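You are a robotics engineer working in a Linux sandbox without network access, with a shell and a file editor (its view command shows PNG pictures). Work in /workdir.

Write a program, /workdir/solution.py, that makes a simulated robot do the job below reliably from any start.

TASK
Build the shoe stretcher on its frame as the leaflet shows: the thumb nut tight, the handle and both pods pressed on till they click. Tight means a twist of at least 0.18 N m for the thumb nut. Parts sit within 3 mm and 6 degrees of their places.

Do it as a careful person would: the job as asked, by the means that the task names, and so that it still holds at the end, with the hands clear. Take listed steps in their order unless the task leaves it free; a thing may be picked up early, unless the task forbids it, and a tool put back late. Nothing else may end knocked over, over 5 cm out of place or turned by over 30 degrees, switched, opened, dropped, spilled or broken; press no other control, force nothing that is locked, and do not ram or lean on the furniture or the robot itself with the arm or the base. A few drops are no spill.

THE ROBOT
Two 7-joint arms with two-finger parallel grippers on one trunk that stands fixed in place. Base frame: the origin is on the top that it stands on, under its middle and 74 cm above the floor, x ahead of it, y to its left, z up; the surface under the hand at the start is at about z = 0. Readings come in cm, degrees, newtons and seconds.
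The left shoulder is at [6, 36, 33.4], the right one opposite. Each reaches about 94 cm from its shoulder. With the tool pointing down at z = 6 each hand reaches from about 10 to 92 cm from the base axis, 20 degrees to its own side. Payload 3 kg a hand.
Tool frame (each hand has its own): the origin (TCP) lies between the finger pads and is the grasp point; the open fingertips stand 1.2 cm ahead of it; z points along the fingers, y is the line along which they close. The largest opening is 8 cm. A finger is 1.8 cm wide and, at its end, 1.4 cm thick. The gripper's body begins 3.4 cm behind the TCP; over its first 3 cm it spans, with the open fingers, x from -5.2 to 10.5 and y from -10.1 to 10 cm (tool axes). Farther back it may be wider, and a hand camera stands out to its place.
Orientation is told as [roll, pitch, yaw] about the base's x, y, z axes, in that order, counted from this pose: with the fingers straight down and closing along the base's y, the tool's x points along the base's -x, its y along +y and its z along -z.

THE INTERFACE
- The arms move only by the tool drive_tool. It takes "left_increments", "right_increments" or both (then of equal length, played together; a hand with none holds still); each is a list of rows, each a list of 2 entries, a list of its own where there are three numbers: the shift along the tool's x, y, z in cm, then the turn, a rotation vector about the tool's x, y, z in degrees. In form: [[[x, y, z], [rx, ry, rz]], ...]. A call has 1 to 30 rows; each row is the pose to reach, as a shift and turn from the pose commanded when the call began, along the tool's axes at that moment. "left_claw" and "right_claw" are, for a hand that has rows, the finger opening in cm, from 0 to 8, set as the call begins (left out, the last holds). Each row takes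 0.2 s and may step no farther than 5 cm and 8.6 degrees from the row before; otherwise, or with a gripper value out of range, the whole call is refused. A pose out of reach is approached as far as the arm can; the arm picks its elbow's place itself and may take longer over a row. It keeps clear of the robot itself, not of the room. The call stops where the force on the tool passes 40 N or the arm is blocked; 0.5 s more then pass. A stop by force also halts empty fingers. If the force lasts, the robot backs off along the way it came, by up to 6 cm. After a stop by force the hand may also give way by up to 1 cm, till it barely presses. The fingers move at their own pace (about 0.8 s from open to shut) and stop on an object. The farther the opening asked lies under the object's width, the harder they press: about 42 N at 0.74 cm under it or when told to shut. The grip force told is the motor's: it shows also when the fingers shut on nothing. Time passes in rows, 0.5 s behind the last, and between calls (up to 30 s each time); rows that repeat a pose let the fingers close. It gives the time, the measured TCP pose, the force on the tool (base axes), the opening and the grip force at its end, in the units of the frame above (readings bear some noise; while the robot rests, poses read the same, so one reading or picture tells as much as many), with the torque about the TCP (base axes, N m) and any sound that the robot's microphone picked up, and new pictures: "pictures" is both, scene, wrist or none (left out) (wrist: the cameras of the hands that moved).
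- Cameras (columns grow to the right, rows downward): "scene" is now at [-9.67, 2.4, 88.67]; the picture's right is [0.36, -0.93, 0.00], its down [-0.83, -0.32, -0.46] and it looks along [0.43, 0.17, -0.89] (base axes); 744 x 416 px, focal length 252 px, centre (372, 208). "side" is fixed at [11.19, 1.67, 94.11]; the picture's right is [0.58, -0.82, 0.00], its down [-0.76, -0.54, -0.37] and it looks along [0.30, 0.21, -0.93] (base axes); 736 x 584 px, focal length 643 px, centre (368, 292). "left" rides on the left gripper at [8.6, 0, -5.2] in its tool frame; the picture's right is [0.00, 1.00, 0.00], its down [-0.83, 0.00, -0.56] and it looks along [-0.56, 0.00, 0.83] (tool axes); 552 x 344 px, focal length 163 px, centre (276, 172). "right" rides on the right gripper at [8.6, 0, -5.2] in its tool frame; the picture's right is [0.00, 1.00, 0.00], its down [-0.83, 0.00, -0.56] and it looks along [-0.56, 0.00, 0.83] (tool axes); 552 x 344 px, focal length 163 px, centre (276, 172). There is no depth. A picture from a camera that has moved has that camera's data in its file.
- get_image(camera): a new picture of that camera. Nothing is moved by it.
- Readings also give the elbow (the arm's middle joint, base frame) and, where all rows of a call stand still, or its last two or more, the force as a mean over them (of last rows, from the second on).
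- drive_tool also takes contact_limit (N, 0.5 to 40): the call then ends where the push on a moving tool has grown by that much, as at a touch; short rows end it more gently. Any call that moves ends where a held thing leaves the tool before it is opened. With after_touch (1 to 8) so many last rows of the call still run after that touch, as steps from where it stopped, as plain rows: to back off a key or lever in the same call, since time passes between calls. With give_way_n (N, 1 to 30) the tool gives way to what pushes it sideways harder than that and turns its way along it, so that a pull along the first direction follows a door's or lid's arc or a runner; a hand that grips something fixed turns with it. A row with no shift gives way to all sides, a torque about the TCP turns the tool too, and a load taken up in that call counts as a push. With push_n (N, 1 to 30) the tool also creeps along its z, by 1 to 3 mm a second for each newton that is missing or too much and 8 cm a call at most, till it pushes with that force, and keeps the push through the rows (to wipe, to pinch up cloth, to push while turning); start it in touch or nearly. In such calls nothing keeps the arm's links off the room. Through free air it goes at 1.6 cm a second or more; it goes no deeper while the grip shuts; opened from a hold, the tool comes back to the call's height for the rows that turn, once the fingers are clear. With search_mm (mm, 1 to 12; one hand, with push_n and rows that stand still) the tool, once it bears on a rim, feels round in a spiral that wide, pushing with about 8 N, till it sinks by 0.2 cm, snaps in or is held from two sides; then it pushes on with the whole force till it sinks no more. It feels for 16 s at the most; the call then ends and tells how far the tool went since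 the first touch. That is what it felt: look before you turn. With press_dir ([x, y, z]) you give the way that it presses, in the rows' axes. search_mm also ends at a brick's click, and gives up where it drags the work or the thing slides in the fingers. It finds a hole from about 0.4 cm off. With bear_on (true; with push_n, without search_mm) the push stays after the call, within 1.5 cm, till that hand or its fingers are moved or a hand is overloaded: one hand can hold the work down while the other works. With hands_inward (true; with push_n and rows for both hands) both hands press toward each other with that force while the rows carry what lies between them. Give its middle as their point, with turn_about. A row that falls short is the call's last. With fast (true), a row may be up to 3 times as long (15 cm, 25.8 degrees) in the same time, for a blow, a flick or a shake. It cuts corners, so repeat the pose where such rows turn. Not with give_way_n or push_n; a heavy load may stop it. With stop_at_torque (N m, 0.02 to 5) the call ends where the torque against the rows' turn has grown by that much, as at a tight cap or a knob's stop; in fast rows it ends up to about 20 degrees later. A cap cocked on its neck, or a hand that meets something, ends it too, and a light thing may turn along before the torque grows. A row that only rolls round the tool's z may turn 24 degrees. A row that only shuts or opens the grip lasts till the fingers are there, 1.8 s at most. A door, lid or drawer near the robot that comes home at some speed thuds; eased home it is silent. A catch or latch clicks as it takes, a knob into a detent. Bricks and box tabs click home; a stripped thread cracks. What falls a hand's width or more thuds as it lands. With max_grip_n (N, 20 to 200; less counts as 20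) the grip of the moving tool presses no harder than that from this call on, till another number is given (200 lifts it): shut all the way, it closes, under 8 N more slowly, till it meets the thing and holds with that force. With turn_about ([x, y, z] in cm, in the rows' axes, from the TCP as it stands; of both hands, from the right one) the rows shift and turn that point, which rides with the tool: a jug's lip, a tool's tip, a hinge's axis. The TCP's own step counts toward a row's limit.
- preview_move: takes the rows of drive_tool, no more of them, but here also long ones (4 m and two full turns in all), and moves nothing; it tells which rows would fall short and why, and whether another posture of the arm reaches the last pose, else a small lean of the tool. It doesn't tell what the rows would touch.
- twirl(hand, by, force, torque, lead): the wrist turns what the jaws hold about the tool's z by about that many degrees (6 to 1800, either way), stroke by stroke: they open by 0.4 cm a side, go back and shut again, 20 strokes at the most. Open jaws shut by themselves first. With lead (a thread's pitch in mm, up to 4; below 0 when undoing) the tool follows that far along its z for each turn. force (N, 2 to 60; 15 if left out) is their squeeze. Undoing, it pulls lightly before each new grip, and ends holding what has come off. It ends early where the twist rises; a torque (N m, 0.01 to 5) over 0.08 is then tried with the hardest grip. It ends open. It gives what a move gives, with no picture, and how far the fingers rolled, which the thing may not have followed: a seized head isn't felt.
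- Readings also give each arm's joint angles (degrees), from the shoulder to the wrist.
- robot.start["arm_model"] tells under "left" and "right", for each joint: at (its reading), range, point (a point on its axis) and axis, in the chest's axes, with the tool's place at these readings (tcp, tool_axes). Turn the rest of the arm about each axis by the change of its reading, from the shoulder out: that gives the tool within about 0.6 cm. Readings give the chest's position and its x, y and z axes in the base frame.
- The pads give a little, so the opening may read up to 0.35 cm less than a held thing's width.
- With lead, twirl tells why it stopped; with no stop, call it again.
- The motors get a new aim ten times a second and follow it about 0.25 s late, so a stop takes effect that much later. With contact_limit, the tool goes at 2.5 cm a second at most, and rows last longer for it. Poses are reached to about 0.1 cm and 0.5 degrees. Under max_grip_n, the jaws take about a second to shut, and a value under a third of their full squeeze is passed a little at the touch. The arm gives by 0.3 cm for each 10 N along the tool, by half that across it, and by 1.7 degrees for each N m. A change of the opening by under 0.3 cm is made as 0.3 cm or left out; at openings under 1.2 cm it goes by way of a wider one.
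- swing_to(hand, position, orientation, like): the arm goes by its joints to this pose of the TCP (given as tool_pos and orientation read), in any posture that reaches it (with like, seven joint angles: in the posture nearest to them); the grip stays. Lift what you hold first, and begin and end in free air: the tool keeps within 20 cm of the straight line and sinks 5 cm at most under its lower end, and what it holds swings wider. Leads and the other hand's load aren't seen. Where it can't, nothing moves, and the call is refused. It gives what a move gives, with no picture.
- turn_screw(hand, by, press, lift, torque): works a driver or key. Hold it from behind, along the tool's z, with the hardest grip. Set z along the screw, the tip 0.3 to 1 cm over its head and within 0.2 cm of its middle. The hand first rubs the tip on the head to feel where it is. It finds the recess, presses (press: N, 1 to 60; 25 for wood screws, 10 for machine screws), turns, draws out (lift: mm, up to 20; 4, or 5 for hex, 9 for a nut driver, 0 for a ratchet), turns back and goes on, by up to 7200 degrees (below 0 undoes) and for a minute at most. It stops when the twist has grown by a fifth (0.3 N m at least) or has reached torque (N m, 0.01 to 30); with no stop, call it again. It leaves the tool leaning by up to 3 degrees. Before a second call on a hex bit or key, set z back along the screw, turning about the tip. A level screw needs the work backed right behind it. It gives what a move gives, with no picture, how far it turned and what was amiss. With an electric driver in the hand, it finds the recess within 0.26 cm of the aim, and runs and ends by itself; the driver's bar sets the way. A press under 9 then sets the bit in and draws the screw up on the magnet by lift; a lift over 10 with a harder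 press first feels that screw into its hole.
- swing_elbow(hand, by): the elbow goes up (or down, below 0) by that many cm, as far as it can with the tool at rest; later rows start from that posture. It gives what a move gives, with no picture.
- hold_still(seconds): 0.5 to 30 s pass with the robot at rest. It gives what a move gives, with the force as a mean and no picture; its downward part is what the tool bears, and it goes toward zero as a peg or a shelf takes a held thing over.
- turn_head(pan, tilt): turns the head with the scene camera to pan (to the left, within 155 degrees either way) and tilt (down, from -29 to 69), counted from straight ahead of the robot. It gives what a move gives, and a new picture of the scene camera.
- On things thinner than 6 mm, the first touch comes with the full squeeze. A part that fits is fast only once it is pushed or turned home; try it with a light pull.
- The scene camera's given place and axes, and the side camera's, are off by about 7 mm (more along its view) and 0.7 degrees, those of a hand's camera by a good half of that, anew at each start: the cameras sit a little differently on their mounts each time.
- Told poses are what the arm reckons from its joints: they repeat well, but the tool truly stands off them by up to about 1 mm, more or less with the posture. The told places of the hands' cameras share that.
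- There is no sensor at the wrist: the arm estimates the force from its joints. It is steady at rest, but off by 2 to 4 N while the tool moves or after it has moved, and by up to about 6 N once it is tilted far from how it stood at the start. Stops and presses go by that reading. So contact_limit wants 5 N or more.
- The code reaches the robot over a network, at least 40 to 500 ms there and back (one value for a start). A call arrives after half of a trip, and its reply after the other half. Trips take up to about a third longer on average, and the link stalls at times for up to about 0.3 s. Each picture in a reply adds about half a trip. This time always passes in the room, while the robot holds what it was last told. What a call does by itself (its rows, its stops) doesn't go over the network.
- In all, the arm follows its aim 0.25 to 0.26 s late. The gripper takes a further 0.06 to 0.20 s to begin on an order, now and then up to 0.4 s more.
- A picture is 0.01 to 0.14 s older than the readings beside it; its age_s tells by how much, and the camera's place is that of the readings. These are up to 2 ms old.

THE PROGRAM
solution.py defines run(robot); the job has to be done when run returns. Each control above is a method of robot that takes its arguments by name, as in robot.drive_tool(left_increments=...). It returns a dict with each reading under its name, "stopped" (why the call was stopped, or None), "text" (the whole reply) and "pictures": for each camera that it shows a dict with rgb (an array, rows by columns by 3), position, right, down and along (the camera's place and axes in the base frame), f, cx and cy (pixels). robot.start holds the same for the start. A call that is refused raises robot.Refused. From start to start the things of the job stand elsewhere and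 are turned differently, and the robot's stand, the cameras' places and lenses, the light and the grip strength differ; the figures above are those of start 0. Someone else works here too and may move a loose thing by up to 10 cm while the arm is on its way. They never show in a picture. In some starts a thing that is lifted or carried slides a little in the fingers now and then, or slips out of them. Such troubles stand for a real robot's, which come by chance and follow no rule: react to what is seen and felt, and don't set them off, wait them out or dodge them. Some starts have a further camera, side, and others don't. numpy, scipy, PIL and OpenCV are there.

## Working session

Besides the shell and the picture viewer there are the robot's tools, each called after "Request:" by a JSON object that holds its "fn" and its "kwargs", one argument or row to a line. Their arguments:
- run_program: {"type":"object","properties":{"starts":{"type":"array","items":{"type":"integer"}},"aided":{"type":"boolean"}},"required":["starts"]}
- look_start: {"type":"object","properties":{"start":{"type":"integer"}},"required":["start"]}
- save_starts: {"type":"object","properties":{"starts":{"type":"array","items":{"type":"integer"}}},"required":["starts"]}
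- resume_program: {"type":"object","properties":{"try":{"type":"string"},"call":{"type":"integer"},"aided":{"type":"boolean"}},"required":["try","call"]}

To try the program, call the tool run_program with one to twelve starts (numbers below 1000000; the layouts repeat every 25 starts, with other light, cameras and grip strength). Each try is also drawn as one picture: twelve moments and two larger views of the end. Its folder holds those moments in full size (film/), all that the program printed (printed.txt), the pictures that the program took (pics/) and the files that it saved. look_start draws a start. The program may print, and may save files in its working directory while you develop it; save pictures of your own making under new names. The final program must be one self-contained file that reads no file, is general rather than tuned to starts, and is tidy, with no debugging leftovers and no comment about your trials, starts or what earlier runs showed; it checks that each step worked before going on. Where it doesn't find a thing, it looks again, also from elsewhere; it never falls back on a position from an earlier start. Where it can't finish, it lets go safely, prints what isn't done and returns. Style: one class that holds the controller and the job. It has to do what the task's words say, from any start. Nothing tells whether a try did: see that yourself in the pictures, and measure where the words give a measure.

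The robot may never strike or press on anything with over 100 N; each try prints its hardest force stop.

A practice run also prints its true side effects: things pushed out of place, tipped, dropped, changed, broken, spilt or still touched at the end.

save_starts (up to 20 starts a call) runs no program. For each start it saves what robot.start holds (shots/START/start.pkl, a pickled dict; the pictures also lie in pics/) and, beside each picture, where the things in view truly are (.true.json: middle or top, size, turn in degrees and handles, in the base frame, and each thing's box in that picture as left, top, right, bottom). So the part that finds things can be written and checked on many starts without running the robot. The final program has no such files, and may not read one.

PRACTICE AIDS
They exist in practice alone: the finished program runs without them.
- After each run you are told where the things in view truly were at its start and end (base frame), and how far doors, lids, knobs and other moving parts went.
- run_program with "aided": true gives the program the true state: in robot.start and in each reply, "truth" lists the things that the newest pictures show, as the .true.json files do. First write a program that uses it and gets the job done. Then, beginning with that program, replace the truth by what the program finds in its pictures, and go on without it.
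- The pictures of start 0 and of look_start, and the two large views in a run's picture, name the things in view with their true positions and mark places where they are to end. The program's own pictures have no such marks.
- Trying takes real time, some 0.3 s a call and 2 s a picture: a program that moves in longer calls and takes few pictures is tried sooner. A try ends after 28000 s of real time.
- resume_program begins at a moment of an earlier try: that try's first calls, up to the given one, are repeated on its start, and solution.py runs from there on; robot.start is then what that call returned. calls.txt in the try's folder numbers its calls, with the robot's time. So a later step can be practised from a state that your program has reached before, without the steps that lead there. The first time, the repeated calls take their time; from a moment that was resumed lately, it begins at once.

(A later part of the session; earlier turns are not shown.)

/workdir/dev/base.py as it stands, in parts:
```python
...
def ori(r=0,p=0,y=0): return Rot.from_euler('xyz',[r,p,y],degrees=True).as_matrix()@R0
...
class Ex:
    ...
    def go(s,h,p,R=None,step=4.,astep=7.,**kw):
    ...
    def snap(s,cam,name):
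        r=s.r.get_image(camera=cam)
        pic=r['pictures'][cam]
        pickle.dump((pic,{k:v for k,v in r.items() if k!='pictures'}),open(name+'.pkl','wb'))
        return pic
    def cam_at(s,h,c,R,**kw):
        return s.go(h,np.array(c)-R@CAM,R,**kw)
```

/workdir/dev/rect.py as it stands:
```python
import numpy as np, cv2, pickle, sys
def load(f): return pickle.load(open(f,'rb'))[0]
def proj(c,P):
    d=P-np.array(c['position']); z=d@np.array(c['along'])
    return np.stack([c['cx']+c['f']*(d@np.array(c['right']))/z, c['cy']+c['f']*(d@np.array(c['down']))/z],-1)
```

View /workdir/pics/v2.png

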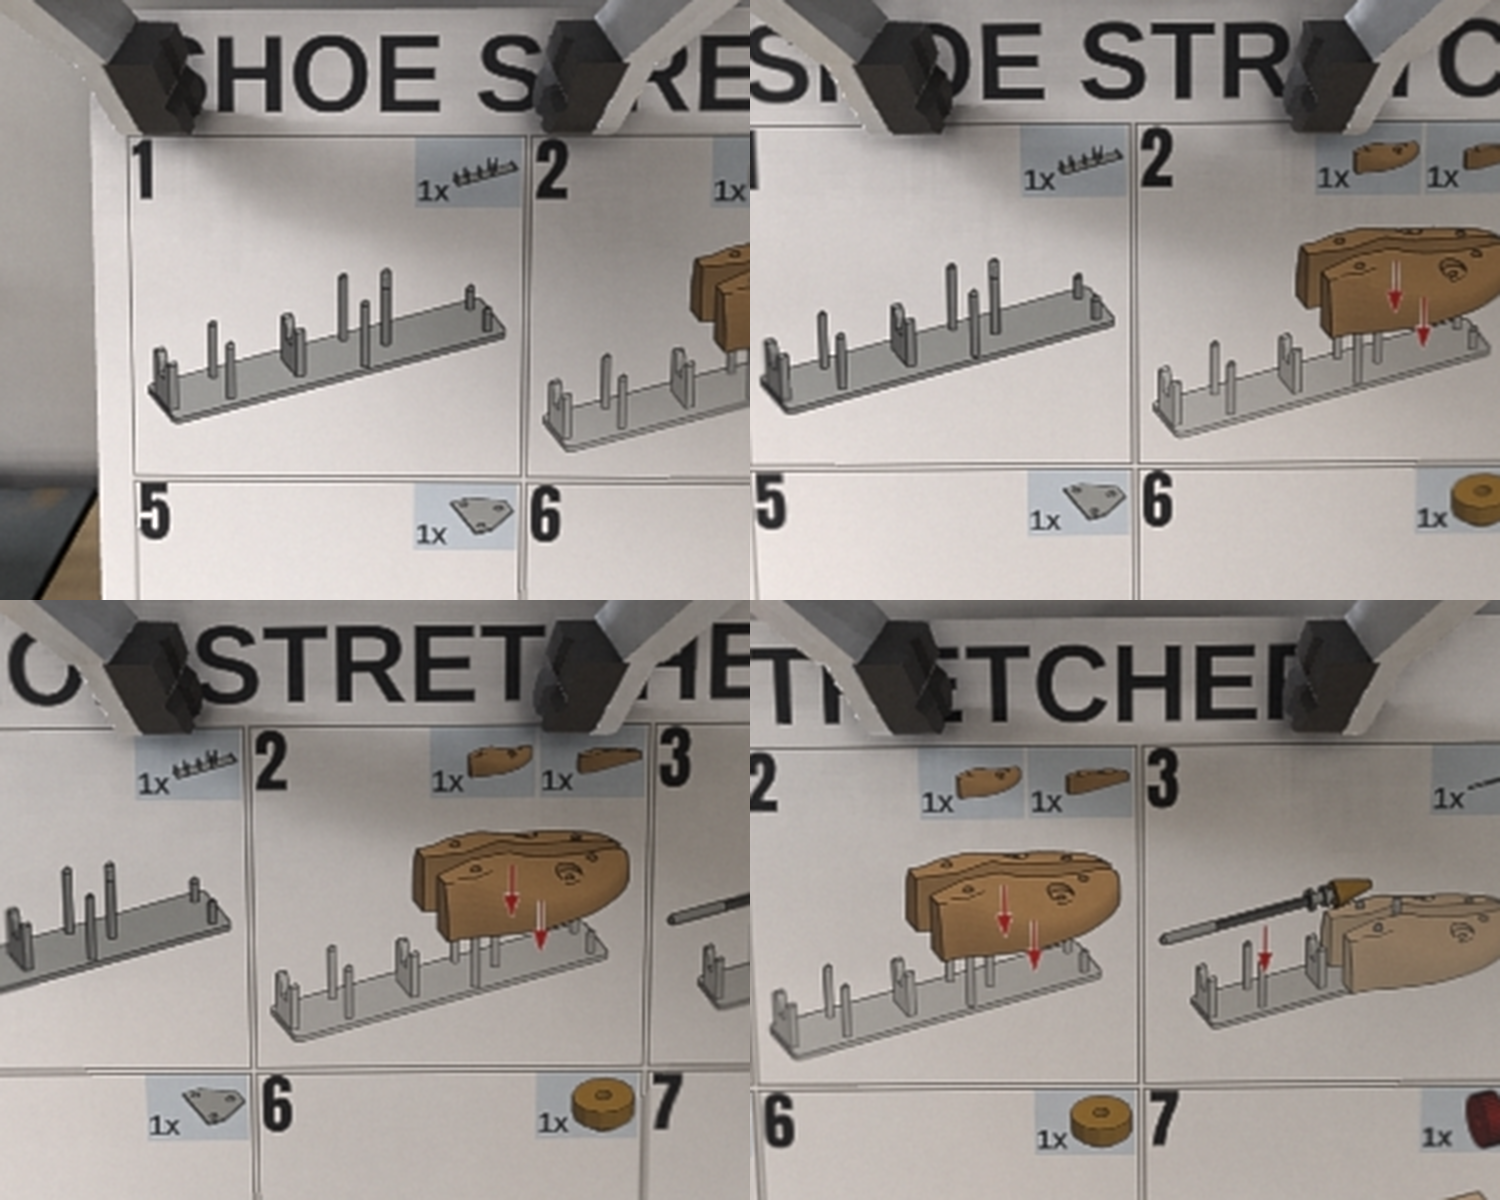

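View /workdir/pics/v1.png

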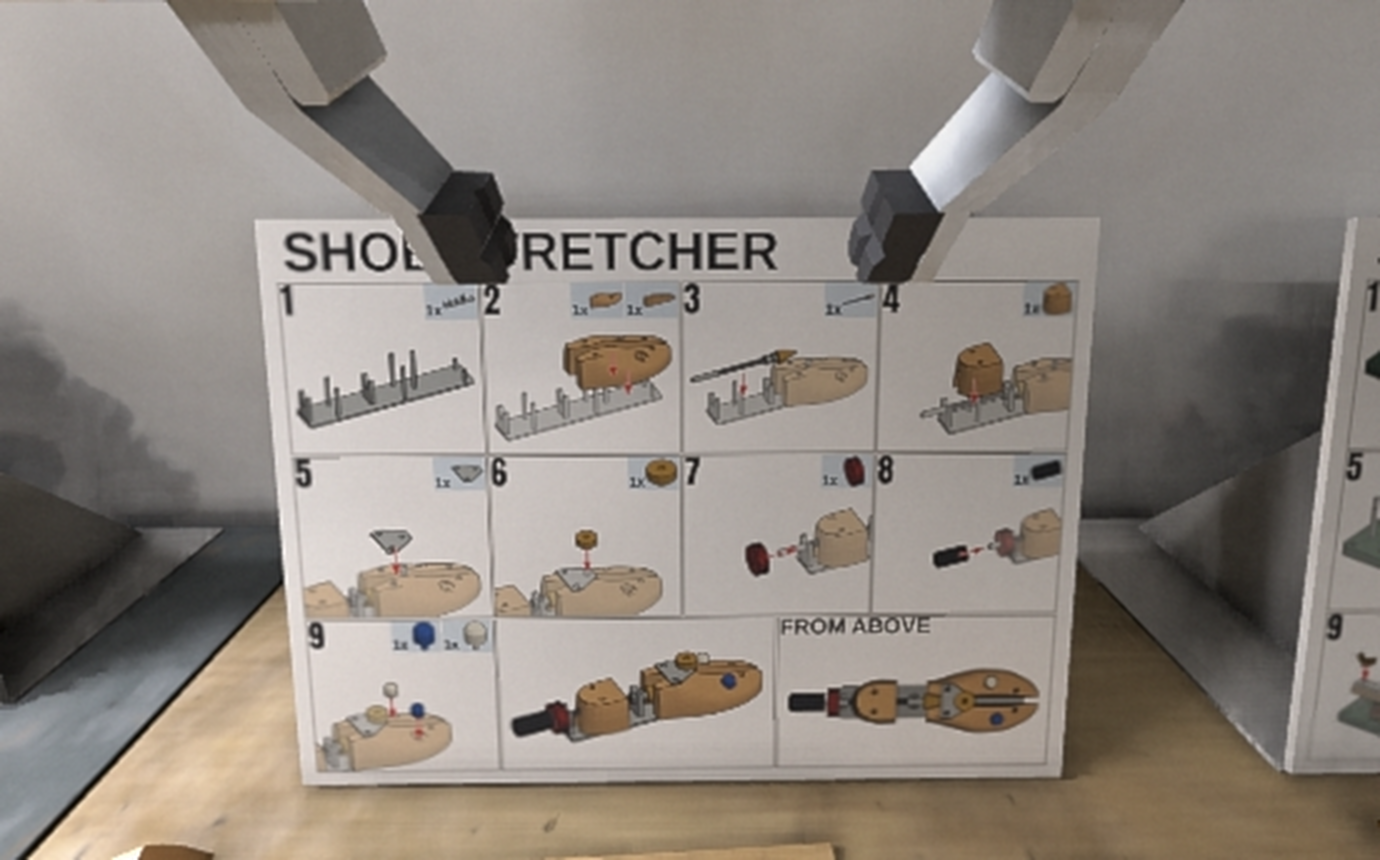

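```bash
cd /workdir; python3 -c "
import sys; sys.path.insert(0,'dev')
from rect import *
import glob
for f in sorted(glob.glob('runs/004_start0/l*.pkl')):
    c,r=pickle.load(open(f,'rb')); print(f,c['position'],c['age_s'])
print(r)
ims=[]
for n in ['l1_22','l1_12','l2_22','l2_2']:
    c=load(f'runs/004_start0/{n}.pkl'); ims.append(cv2.resize(c['rgb'][::-1,::-1,::-1][100:290,76:476],None,fx=2,fy=2,interpolation=cv2.INTER_LANCZOS4))
cv2.imwrite('pics/v2.png',np.vstack([np.hstack(ims[:2]),np.hstack(ims[2:])]))
"
```

```text
runs/004_start0/l0_12.pkl [59.34 11.85 27.25] 0.046
runs/004_start0/l0_2.pkl [59.37  4.8  27.58] 0.056
runs/004_start0/l0_22.pkl [59.15 21.86 27.18] 0.034
runs/004_start0/l0_32.pkl [59.48 32.   27.47] 0.048
runs/004_start0/l1_12.pkl [54.27 11.85 20.32] 0.05
runs/004_start0/l1_2.pkl [58.93  4.64 27.14] 0.051
runs/004_start0/l1_22.pkl [54.3  21.93 20.4 ] 0.039
runs/004_start0/l1_32.pkl [54.34 31.9  20.3 ] 0.038
runs/004_start0/l2_12.pkl [49.92 11.96 14.28] 0.029
runs/004_start0/l2_2.pkl [49.87  1.91 14.33] 0.048
runs/004_start0/l2_22.pkl [49.93 21.87 14.16] 0.053
runs/004_start0/l2_32.pkl [49.91 31.86 14.24] 0.023
runs/004_start0/l_all.pkl [47.13 16.86 29.95] 0.037
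{'stopped': None, 'text': 'taken', 'taken': ''}
```

View /workdir/pics/v2.png

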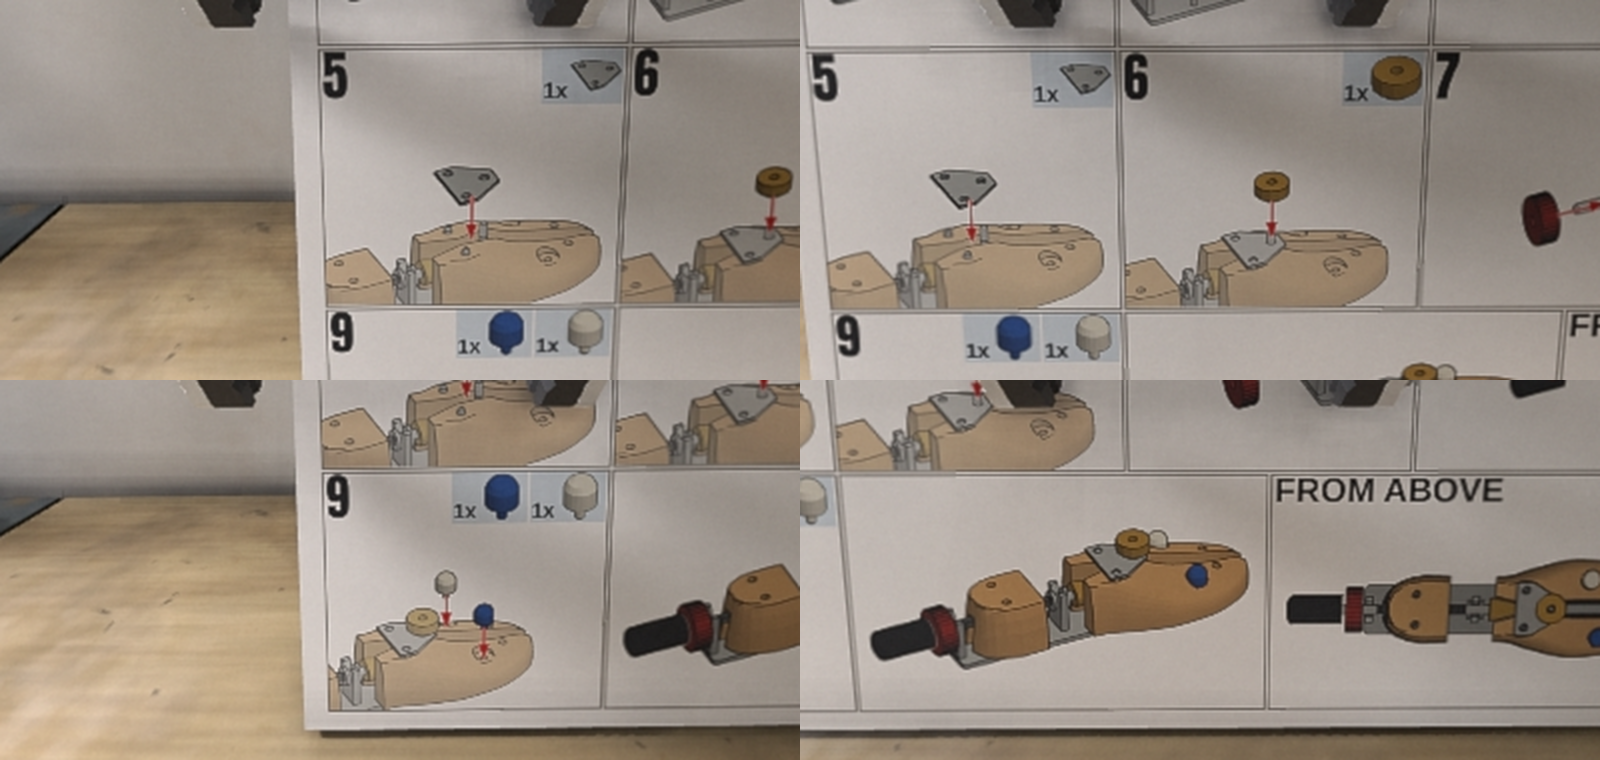

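```bash
cd /workdir; cat dev/base.py > solution.py; cat >> solution.py <<'E'
def run(robot):
    e=Ex(robot)
    e.go('right',[40,-35,32],ori())
    def view(name,t,yaw,h,back,pitch=0):
        c=np.array([t[0]-back*np.cos(np.radians(yaw)),t[1]-back*np.sin(np.radians(yaw)),h])
        e.cam_at('left',c,ori(0,pitch,yaw)); e.snap('left',name)
    e.go('left',[40,17,30],ori())
    view('top0',(30,17),0,30,0)
    for i,y in enumerate([24,19,14,9,4]):
        view(f'fa{i}',(36.5,y),0,14,2)
    for i,y in enumerate([4,14,24]):
        view(f'fb{i}',(36.5,y),0,12,10,-15)
    for i,y in enumerate([26,18,10]):
        view(f'fc{i}',(36.5,y),-90,15,3)
    view('lt0',(47.7,0),-90,13,1)
    view('lt1',(47.7,0),-30,13,7)
    view('lt2',(47.7,0),-120,13,7)
    view('rt0',(25,-5.7),-90,13,1)
    view('rt1',(25,-5.7),-30,13,7)
    view('rt2',(25,-5.7),-150,13,7)
    view('nut',(42,12.6),-90,14,1)
    view('yoke',(48.9,25.6),-90,14,1)
    view('wheel',(48.7,32),-90,13,8)
    view('wheel2',(48.7,32),0,13,8)
    view('heel',(48.6,41.9),0,13,8)
    view('heel2',(48.6,41.9),-90,13,1)
    view('pods',(38,32),0,12,2)
    view('sp0',(25.7,26.8),0,14,0)
    view('sp1',(28.7,38),0,13,0)
    view('sp2',(28.7,40),-100,13,9)
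    view('sp3',(25.7,24),-100,13,5)
    e.go('left',[40,10,25],ori())
    e.go('right',[40,-12,20],ori(0,-56,90)); e.snap('right','g0')
    e.go('left',[40,10,25],ori(0,0,90)); e.snap('right','g1')
    e.go('left',[40,10,25],ori(0,0,90),left_claw=2.0); robot.hold_still(seconds=1); e.snap('right','g2')
E
```

```text
(no output)
```

Request:
{"fn": "run_program", "kwargs": {
  "starts": [0]
}}

```text
start 0: the program ran to its end; ended at 97 s after 68 calls; force stops 0; side effects: none; picture: runs/005_start0/film.png
truly, at the start (base frame, cm): left toe half middle [47.7, 0.0, 2.2], turned -60.0 degrees; right toe half middle [25.0, -5.7, 2.2], turned -121.0 degrees; heel block middle [48.6, 41.9, 2.2], turned -63.0 degrees; cone spindle middle [25.7, 26.8, 2.6], turned 77.0 degrees; knurled wheel middle [48.7, 32.0, 3.4], turned 92.0 degrees; yoke plate middle [48.9, 25.6, 1.8], turned -88.0 degrees; thumb nut middle [42.0, 12.6, 0.7], turned -20.0 degrees; stretcher handle middle [28.7, 40.2, 2.6], turned 77.0 degrees; white bunion pod middle [42.1, 32.7, 0.8], turned -110.0 degrees; blue bunion pod middle [34.9, 31.9, 0.8], turned 176.0 degrees; leaflet middle [64.6, 17.0, 13.3], turned -90.0 degrees; green strap middle [43.5, 61.5, 0.4]; green strap end middle [53.3, 61.6, 0.6], turned -90.0 degrees; green strap end middle [33.7, 61.6, 0.6], turned -90.0 degrees; stretcher frame middle [36.5, 14.8, 4.0], turned -90.0 degrees; fittings board middle [49.0, 22.0, 1.0], turned -88.0 degrees
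truly, at the end (base frame, cm): left toe half middle [47.7, 0.0, 2.2], turned -60.0 degrees; right toe half middle [25.0, -5.7, 2.2], turned -121.0 degrees; heel block middle [48.6, 41.9, 2.2], turned -63.0 degrees; cone spindle middle [25.7, 26.8, 2.6], turned 77.0 degrees; knurled wheel middle [48.7, 32.0, 3.4], turned 92.0 degrees; yoke plate middle [48.9, 25.6, 1.8], turned -88.0 degrees; thumb nut middle [42.0, 12.6, 0.7], turned -20.0 degrees; stretcher handle middle [28.7, 40.2, 2.6], turned 77.0 degrees; white bunion pod middle [42.1, 32.7, 0.8], turned -110.0 degrees; blue bunion pod middle [34.9, 31.9, 0.8], turned 176.0 degrees; pale lift middle [36.4, -18.0, 0.4], turned -95.0 degrees; rubber top piece middle [45.0, -18.0, 0.4], turned -80.0 degrees; wing nut middle [52.3, -20.1, 1.2], turned -90.0 degrees; stretcher frame middle [36.5, 14.8, 4.0], turned -90.0 degrees; dark lift middle [27.5, -17.9, 0.4], turned -83.0 degrees; oxblood lift middle [25.7, -25.8, 0.4], turned -80.0 degrees
go left [28.8 40.4  7.8] None 1.79 clock: 79.8
left_tool_pos: [30.51, 39.96, 7.77]
left_orientation: [-0.2, 0.0, -80.9]
left_ft_force: [-0.6, 0.9, -0.1]
left_moment: [-0.2, 0.08, 0.07]
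left_opening: 7.99
left_grip_force: 0.1
left_joint angles: [-70.2, -51.8, 95.0, 173.8, 89.9, 51.6, -143.1]
left_elbow: [5.19, 9.4, 52.41]
left hand ou
go left [25.1 20.5  7.8] None 19.89 clock: 81.4
left_tool_pos: [30.58, 39.57, 7.67]
left_orientation: [-0.3, 0.0, -81.4]
left_ft_force: [-0.6, 0.8, -0.3]
left_moment: [-0.17, 0.03, 0.04]
left_opening: 7.99
left_grip_force: 0.0
left_joint angles: [-69.5, -51.6, 95.2, 173.7, 89.9, 51.4, -142.7]
left_elbow: [4.9, 9.51, 52.5]
left hand ou
```

```bash
cd /workdir; cat >> dev/rect.py <<'E'
def crop(f,P,half=(100,60),s=3,flip=True):
    c=load(f); u,v=proj(c,np.array(P,float))
    u=int(round(u));v=int(round(v))
    im=cv2.copyMakeBorder(c['rgb'][:,:,::-1],400,400,400,400,cv2.BORDER_CONSTANT)[400+v-half[1]:400+v+half[1],400+u-half[0]:400+u+half[0]]
    if flip: im=im[::-1,::-1]
    return cv2.resize(im,None,fx=s,fy=s,interpolation=cv2.INTER_CUBIC)
def grid(ims,n):
    while len(ims)%n: ims.append(ims[0]*0)
    return np.vstack([np.hstack(ims[i:i+n]) for i in range(0,len(ims),n)])
E
python3 -c "
import sys; sys.path.insert(0,'dev')
from rect import *
D='runs/005_start0/'
ims=[crop(D+n+'.pkl',(36.5,14.8,3),(250,60),3) for n in ['fa2','fb1']]
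cv2.imwrite('pics/v1.png',grid(ims,1))
ims=[crop(D+n+'.pkl',p,(125,75),2) for n,p in [('lt0',(47.7,0,3)),('lt1',(47.7,0,3)),('lt2',(47.7,0,3)),('rt0',(25,-5.7,3)),('rt1',(25,-5.7,3)),('rt2',(25,-5.7,3))]]
cv2.imwrite('pics/v2.png',grid(ims,3))
"
```

```text
(no output)
```

View /workdir/pics/v1.png

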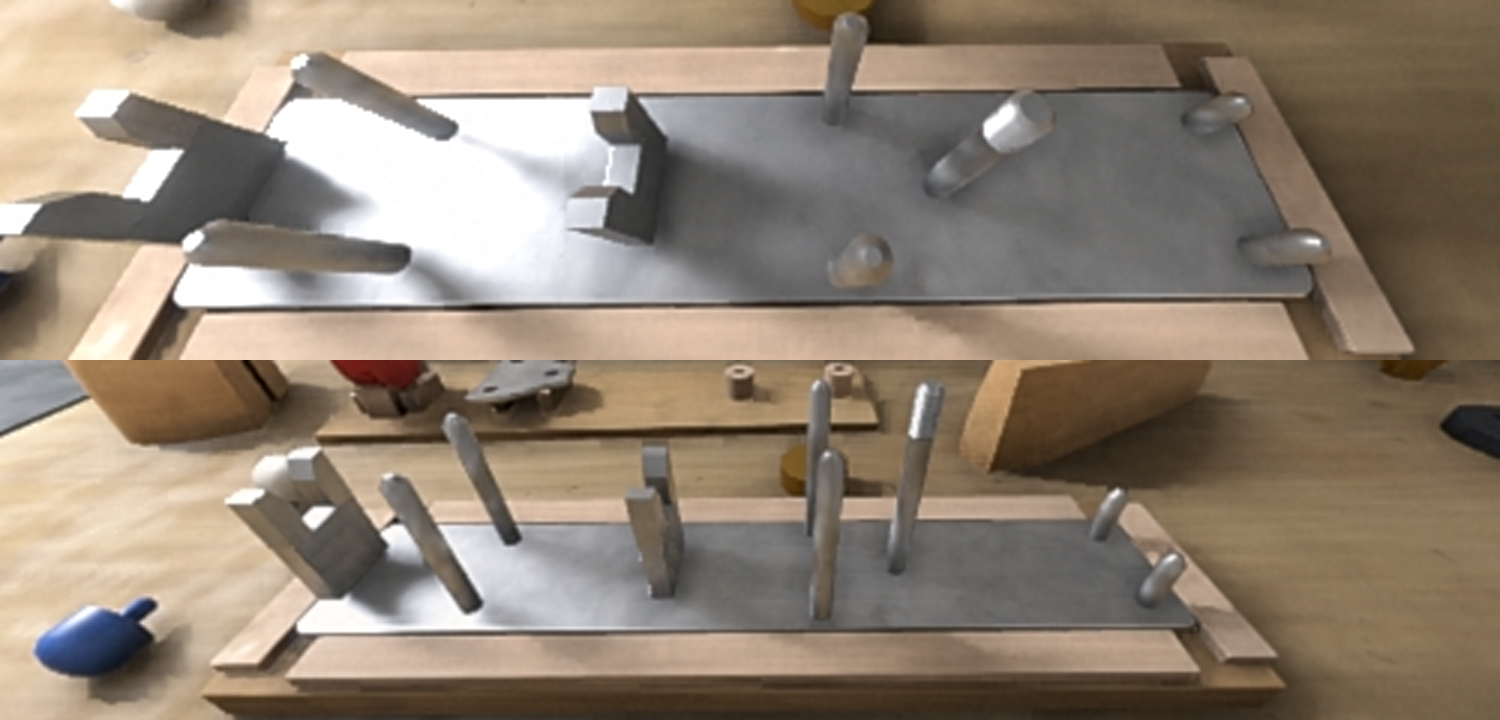

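View /workdir/pics/v2.png

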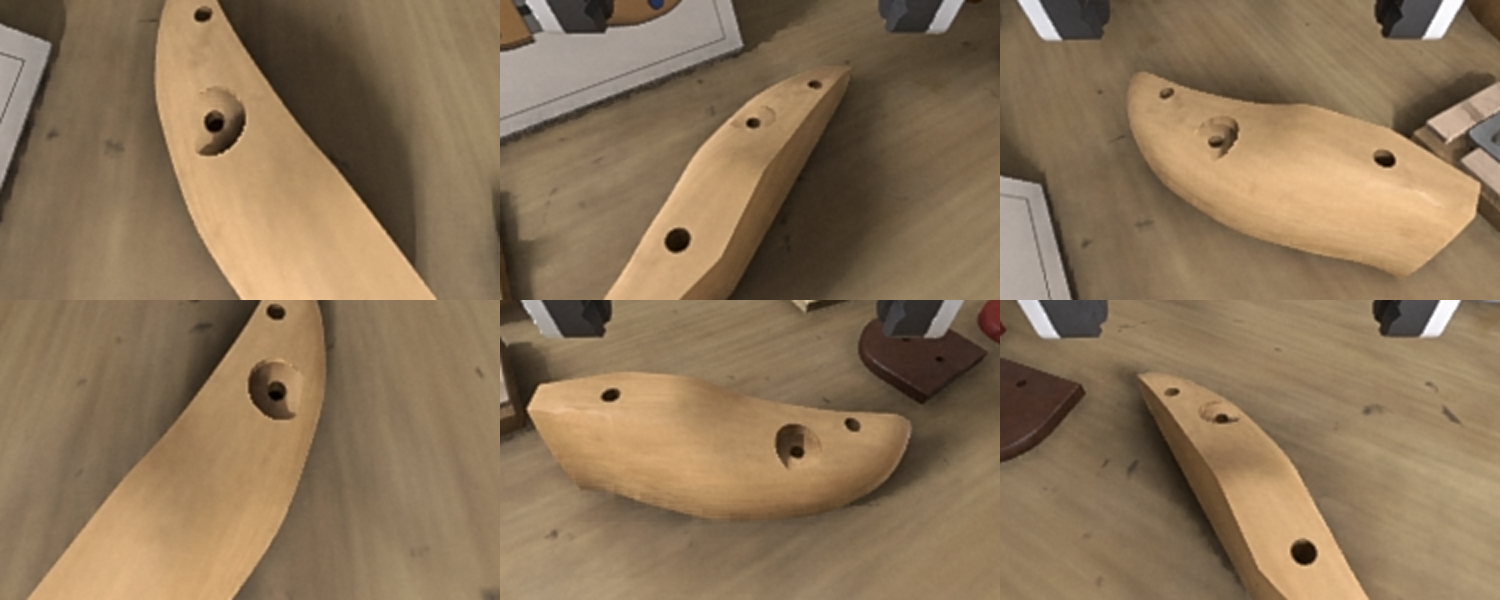

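```bash
cd /workdir; python3 -c "
import sys; sys.path.insert(0,'dev')
from rect import *
D='runs/005_start0/'
ims=[crop(D+n+'.pkl',p,(83,60),3) for n,p in [('nut',(42,12.6,1)),('yoke',(48.9,27.6,2)),('wheel',(48.7,30,3)),('wheel2',(48.7,30,3)),('heel',(48.6,41.9,2)),('heel2',(48.6,41.9,3)),('pods',(38.5,32,1)),('sp1',(28.7,39.5,2.6)),('sp2',(28.7,40.2,2.6))]]
cv2.imwrite('pics/v1.png',grid(ims,3))
ims=[crop(D+n+'.pkl',p,(250,70),3) for n,p in [('sp0',(26.5,29.5,2.6))]]+[np.hstack([load(D+n+'.pkl')['rgb'][::-1,::-1,::-1][:,26:526] for n in ['g0','g1','g2']])]
cv2.imwrite('pics/v2.png',grid(ims,1))
"
```

```text
(no output)
```

View /workdir/pics/v1.png

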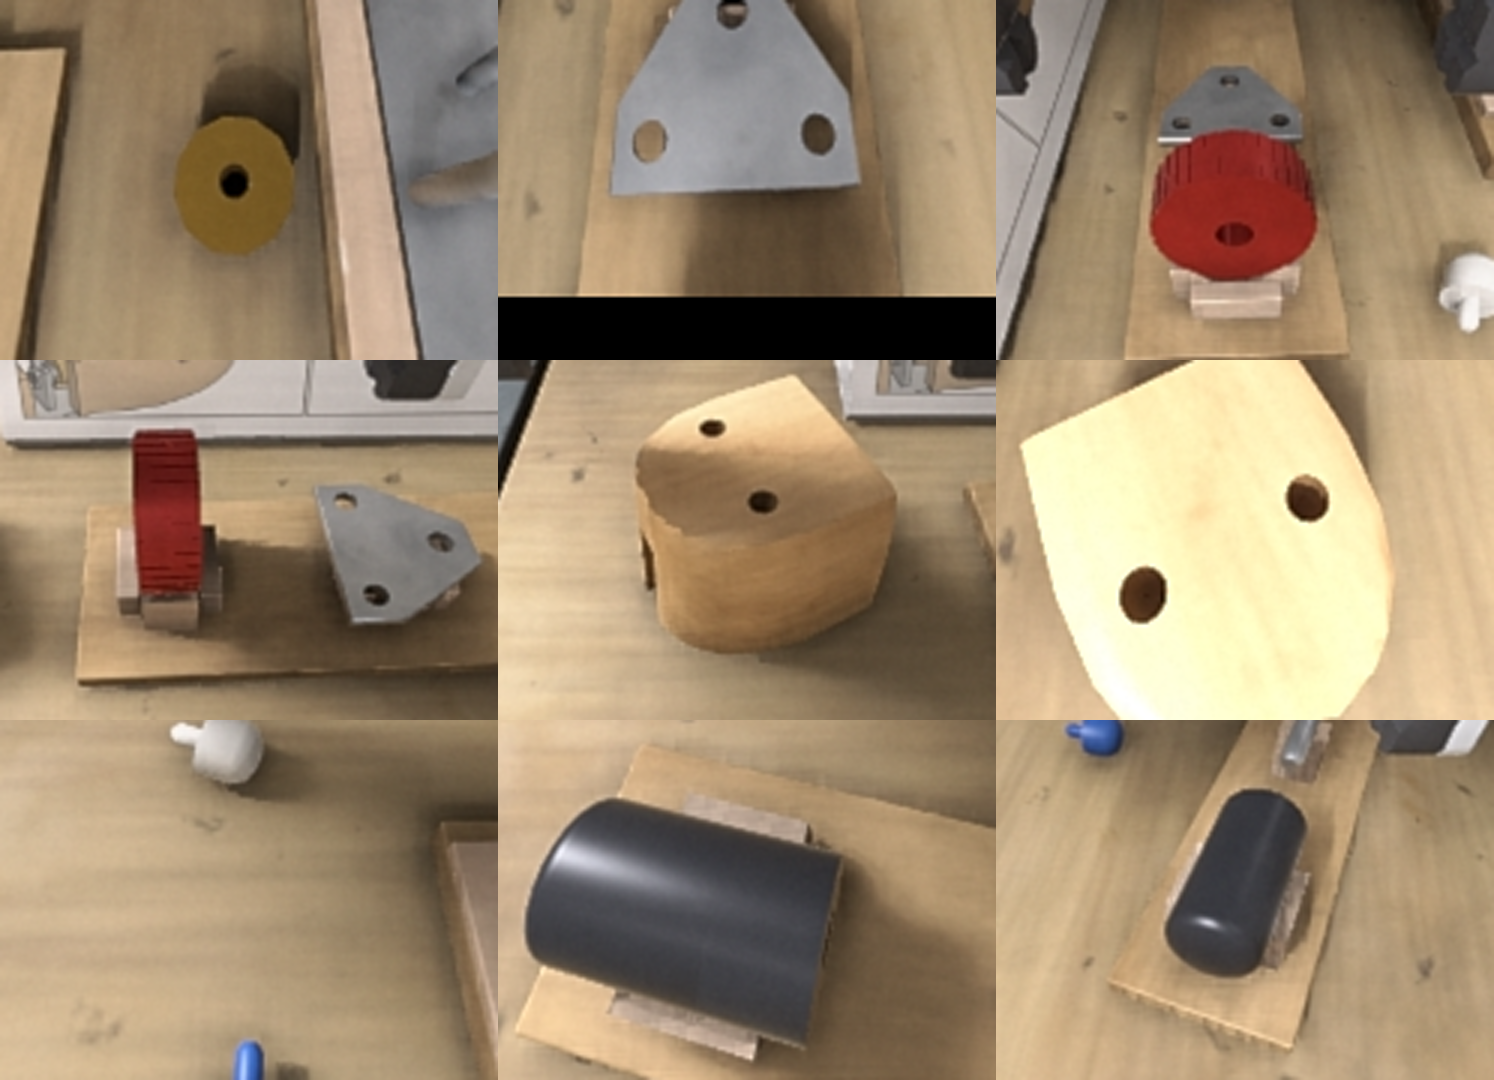

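View /workdir/pics/v2.png

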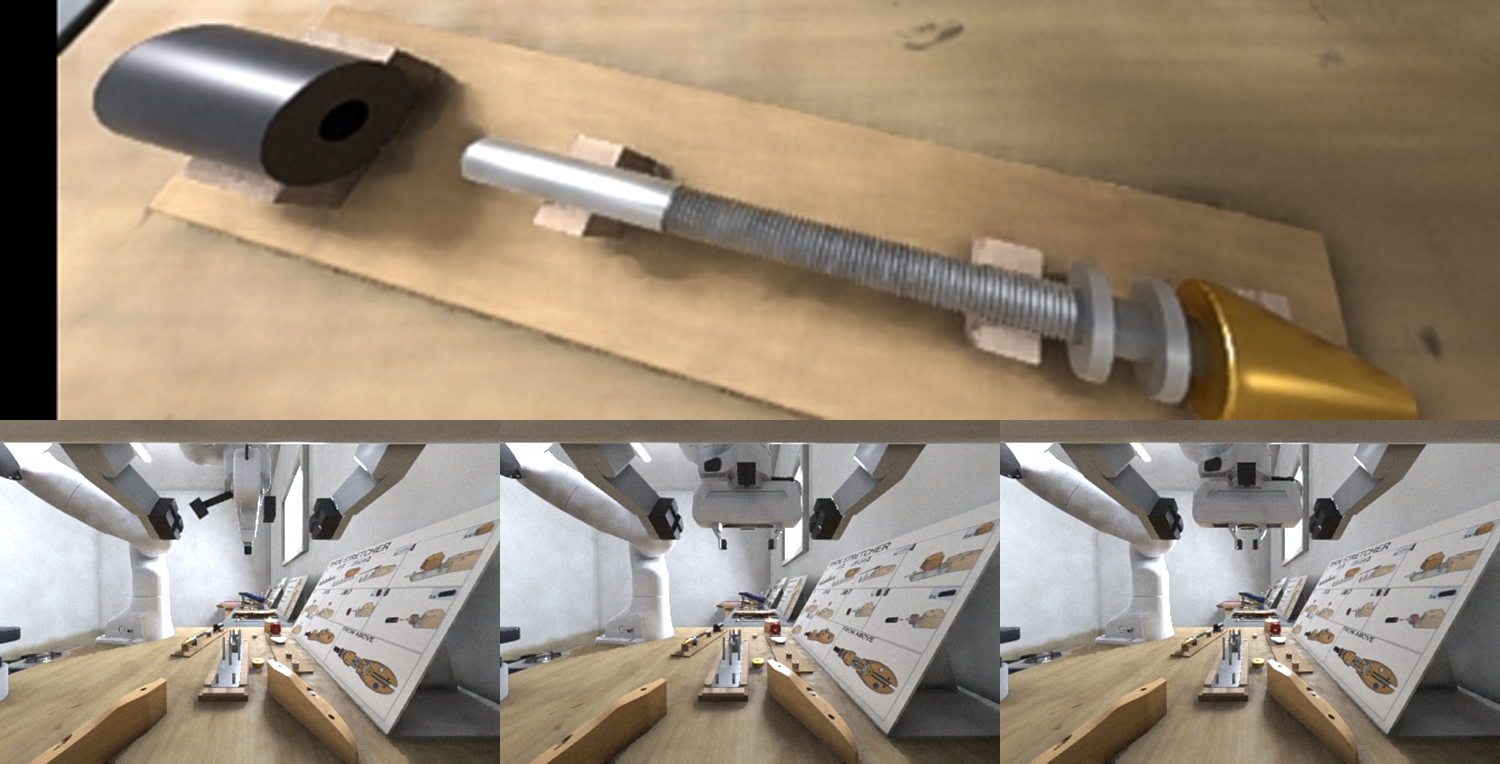

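```bash
cd /workdir; python3 -c "
import sys; sys.path.insert(0,'dev')
from rect import *
import pickle
ims=[]
for s in range(25):
    d=pickle.load(open(f'shots/{s}/start.pkl','rb'))
    c=d['pictures']['side']
    y0={6:15,20:15,24:25,7:5,16:5}.get(s,0)
    X,Y=np.meshgrid(np.linspace(60,5,200),np.linspace(55+y0,-27+y0,300),indexing='ij')
    uv=proj(c,np.stack([X,Y,X*0+1],-1)).astype(np.float32)
    im=cv2.remap(c['rgb'][:,:,::-1],uv[...,0],uv[...,1],cv2.INTER_LINEAR).copy()
    cv2.putText(im,str(s),(3,20),0,.7,(0,255,255),2); ims.append(im)
cv2.imwrite('pics/v1.png',grid(ims,5))
"
```

```text
(no output)
```

View /workdir/pics/v1.png

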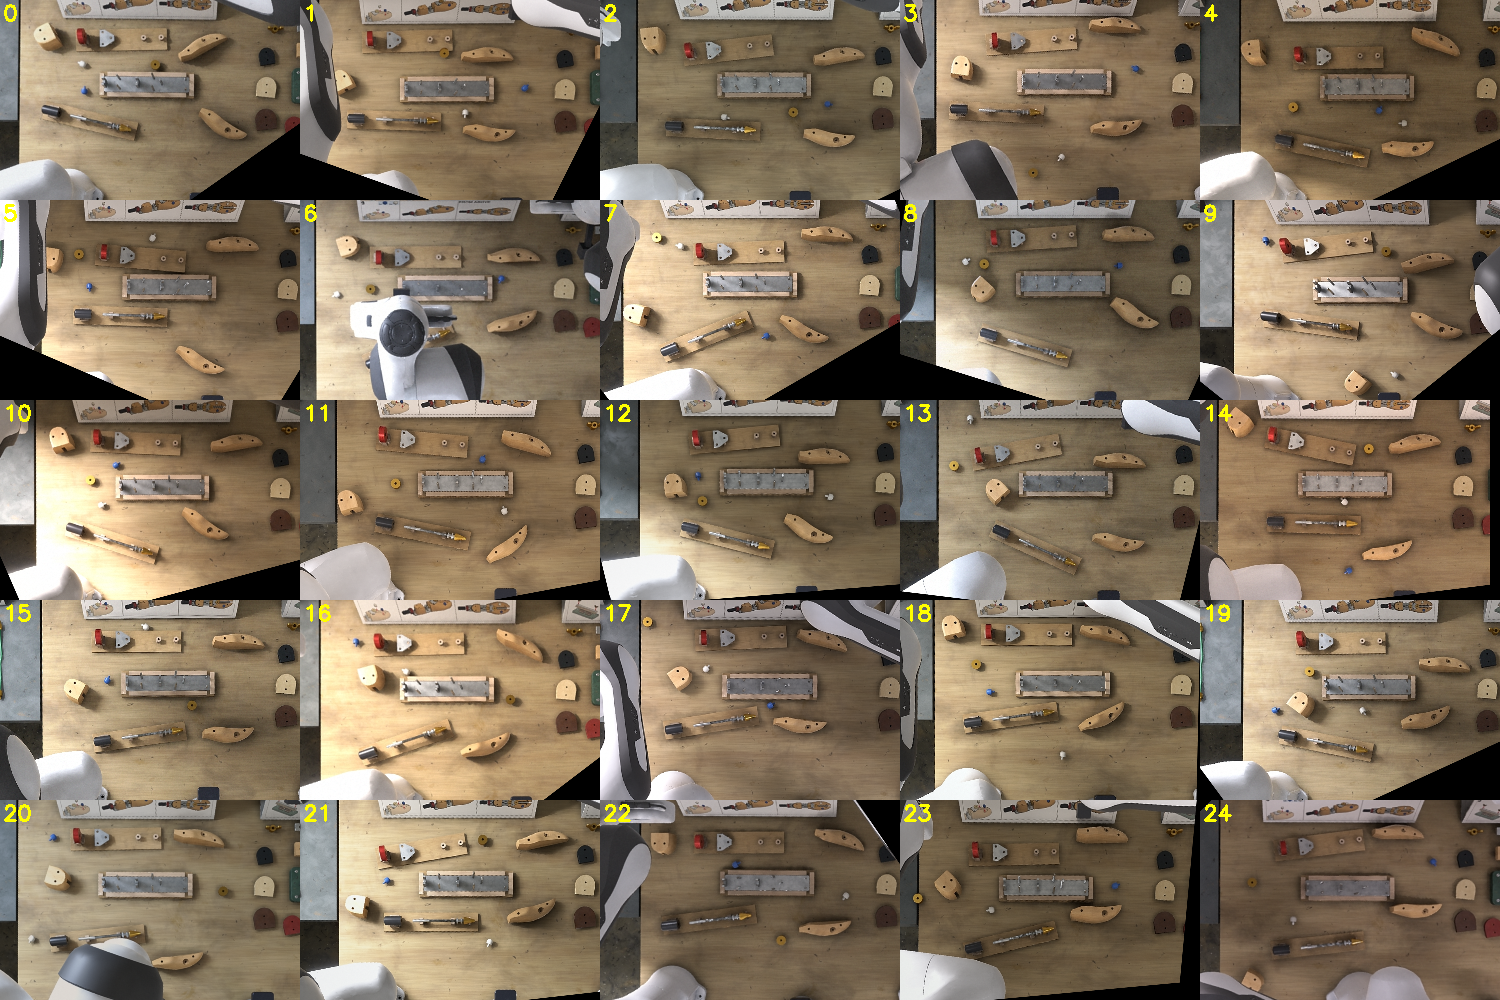

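Request:
{"fn": "save_starts", "kwargs": {
  "starts": [25,26,27,28,29,131,232,333,434,1035,2036,5037,10038,20039,100040,500041,900042,900043,900044,999999]
}}

```text
shots/25: start.pkl, pics/000_scene.true.json, pics/000_right.true.json, pics/000_left.true.json, pics/000_side.true.json
shots/26: start.pkl, pics/000_scene.true.json, pics/000_right.true.json, pics/000_left.true.json, pics/000_side.true.json
shots/27: start.pkl, pics/000_scene.true.json, pics/000_right.true.json, pics/000_left.true.json, pics/000_side.true.json
shots/28: start.pkl, pics/000_scene.true.json, pics/000_right.true.json, pics/000_left.true.json, pics/000_side.true.json
shots/29: start.pkl, pics/000_scene.true.json, pics/000_right.true.json, pics/000_left.true.json, pics/000_side.true.json
shots/131: start.pkl, pics/000_scene.true.json, pics/000_right.true.json, pics/000_left.true.json, pics/000_side.true.json
shots/232: start.pkl, pics/000_scene.true.json, pics/000_right.true.json, pics/000_left.true.json, pics/000_side.true.json
shots/333: start.pkl, pics/000_scene.true.json, pics/000_right.true.json, pics/000_left.true.json, pics/000_side.true.json
shots/434: start.pkl, pics/000_scene.true.json, pics/000_right.true.json, pics/000_left.true.json, pics/000_side.true.json
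shots/1035: start.pkl, pics/000_scene.true.json, pics/000_right.true.json, pics/000_left.true.json, pics/000_side.true.json
shots/2036: start.pkl, pics/000_scene.true.json, pics/000_right.true.json, pics/000_left.true.json, pics/000_side.true.json
shots/5037: start.pkl, pics/000_scene.true.json, pics/000_right.true.json, pics/000_left.true.json, pics/000_side.true.json
shots/10038: start.pkl, pics/000_scene.true.json, pics/000_right.true.json, pics/000_left.true.json, pics/000_side.true.json
shots/20039: start.pkl, pics/000_scene.true.json, pics/000_right.true.json, pics/000_left.true.json, pics/000_side.true.json
shots/100040: start.pkl, pics/000_scene.true.json, pics/000_right.true.json, pics/000_left.true.json, pics/000_side.true.json
shots/500041: start.pkl, pics/000_scene.true.json, pics/000_right.true.json, pics/000_left.true.json, pics/000_side.true.json
shots/900042: start.pkl, pics/000_scene.true.json, pics/000_right.true.json, pics/000_left.true.json, pics/000_side.true.json
shots/900043: start.pkl, pics/000_scene.true.json, pics/000_right.true.json, pics/000_left.true.json, pics/000_side.true.json
shots/900044: start.pkl, pics/000_scene.true.json, pics/000_right.true.json, pics/000_left.true.json, pics/000_side.true.json
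shots/999999: start.pkl, pics/000_scene.true.json, pics/000_right.true.json, pics/000_left.true.json, pics/000_side.true.json
```

```bash
cd /workdir; python3 -c "
import sys; sys.path.insert(0,'dev')
from rect import *
import pickle,json,glob,os
ims=[]
S=sorted(int(x) for x in os.listdir('shots'))
for s in S:
    d=pickle.load(open(f'shots/{s}/start.pkl','rb'))
    T={}
    for f in glob.glob(f'shots/{s}/pics/*.true.json'):
        for t in json.load(open(f))['things']: T[t['name']]=t
    if s>24: print(s,s%25,{k:(p['rgb'].shape[:2],p['f']) for k,p in d['pictures'].items()},[T.get(n,{}).get('centre') for n in ['thumb nut','stretcher frame']],T['thumb nut']['tilt'],T['knurled wheel']['yaw'])
    y0={0:17,1:17,3:17,6:32,7:22,14:17,16:22,20:32,23:17,24:42}.get(s%25,12)
    Z,Y=np.meshgrid(np.linspace(9,0,70),np.linspace(y0-5,y0-23,150),indexing='ij')
    c=d['pictures']['right']
    uv=proj(c,np.stack([55+.72*Z,Y,Z],-1)).astype(np.float32)
    im=cv2.remap(c['rgb'][:,:,::-1],uv[...,0],uv[...,1],cv2.INTER_CUBIC).copy()
    cv2.putText(im,str(s),(3,12),0,.4,(0,0,255),1); ims.append(im)
cv2.imwrite('pics/v1.png',grid(ims,9))
"
```

```text
25 0 {'scene': ((416, 744), 339.1), 'right': ((344, 552), 162.9), 'left': ((344, 552), 162.9), 'side': ((584, 736), 772.2)} [[42.0, 12.5, 0.7], None] 0 92.0
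26 1 {'scene': ((416, 744), 335.7), 'right': ((344, 552), 162.9), 'left': ((344, 552), 162.9), 'side': ((584, 736), 671.3)} [[46.7, 15.4, 1.1], [36.5, 14.8, 4.0]] 46 148.0
27 2 {'scene': ((416, 744), 333.4), 'right': ((344, 552), 162.9), 'left': ((344, 552), 162.9), 'side': ((584, 736), 748.4)} [[28.9, 1.7, 0.7], [36.5, 9.8, 4.0]] 0 97.0
28 3 {'scene': ((416, 744), 270.1), 'right': ((344, 552), 162.9), 'left': ((344, 552), 162.9), 'side': ((584, 736), 554.4)} [[11.3, 18.3, 0.7], [36.5, 9.8, 4.0]] 0 94.0
29 4 {'scene': ((416, 744), 299.8), 'right': ((344, 552), 162.9), 'left': ((344, 552), 162.9), 'side': ((584, 736), 802.3)} [[30.9, 30.0, 0.7], [36.5, 9.8, 4.0]] 0 91.0
131 6 {'scene': ((416, 744), 289.3), 'right': ((344, 552), 162.9), 'left': ((344, 552), 162.9), 'side': ((584, 736), 802.3)} [[36.3, 50.1, 0.7], [36.5, 29.8, 4.0]] 0 90.0
232 7 {'scene': ((416, 744), 309.5), 'right': ((344, 552), 162.9), 'left': ((344, 552), 162.9), 'side': ((584, 736), 796.4)} [[49.3, 45.3, 0.7], None] 0 92.0
333 8 {'scene': ((416, 744), 314.1), 'right': ((344, 552), 162.9), 'left': ((344, 552), 162.9), 'side': ((584, 736), 802.3)} [[41.9, 31.4, 0.7], [36.5, 9.8, 4.0]] 0 94.0
434 9 {'scene': ((416, 744), 252.3), 'right': ((344, 552), 162.9), 'left': ((344, 552), 162.9), 'side': ((584, 736), 753.5)} [[47.0, 2.8, 0.7], [36.5, 9.8, 4.0]] 0 97.0
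1035 10 {'scene': ((416, 744), 279.4), 'right': ((344, 552), 162.9), 'left': ((344, 552), 162.9), 'side': ((584, 736), 802.3)} [[38.5, 29.6, 0.7], None] 0 87.0
2036 11 {'scene': ((416, 744), 318.9), 'right': ((344, 552), 162.9), 'left': ((344, 552), 162.9), 'side': ((584, 736), 802.3)} [[36.5, 28.7, 0.7], [36.5, 9.8, 4.0]] 0 85.0
5037 12 {'scene': ((416, 744), 280.1), 'right': ((344, 552), 162.9), 'left': ((344, 552), 162.9), 'side': ((584, 736), 762.6)} [[31.0, 27.3, 0.7], [36.5, 9.8, 4.0]] 0 95.0
10038 13 {'scene': ((416, 744), 310.1), 'right': ((344, 552), 162.9), 'left': ((344, 552), 162.9), 'side': ((584, 736), 802.3)} [[41.5, 40.4, 0.7], None] 0 101.0
20039 14 {'scene': ((416, 744), 275.9), 'right': ((344, 552), 162.9), 'left': ((344, 552), 162.9), 'side': ((584, 736), 735.9)} [[46.3, 8.2, 0.7], None] 0 79.0
100040 15 {'scene': ((416, 744), 308.3), 'right': ((344, 552), 162.9), 'left': ((344, 552), 162.9), 'side': ((584, 736), 595.9)} [[30.3, 3.1, 0.7], None] 0 90.0
500041 16 {'scene': ((416, 744), 342.8), 'right': ((344, 552), 162.9), 'left': ((344, 552), 162.9), 'side': ((584, 736), 802.3)} [[33.5, 2.4, 0.7], None] 0 84.0
900042 17 {'scene': ((416, 744), 315.5), 'right': ((344, 552), 162.9), 'left': ((344, 552), 162.9), 'side': ((584, 736), 802.3)} [[54.0, 43.0, 0.7], [36.5, 9.8, 4.0]] 0 93.0
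900043 18 {'scene': ((416, 744), 281.7), 'right': ((344, 552), 162.9), 'left': ((344, 552), 162.9), 'side': ((584, 736), 731.9)} [[41.7, 33.4, 0.7], [36.5, 9.8, 4.0]] 0 90.0
900044 19 {'scene': ((416, 744), 299.9), 'right': ((344, 552), 162.9), 'left': ((344, 552), 162.9), 'side': ((584, 736), 802.3)} [[40.7, 26.1, 0.7], None] 0 91.0
999999 24 {'scene': ((416, 744), 313.3), 'right': ((344, 552), 162.9), 'left': ((344, 552), 162.9), 'side': ((584, 736), 802.3)} [[38.0, 66.0, 0.7], None] 0 98.0
```

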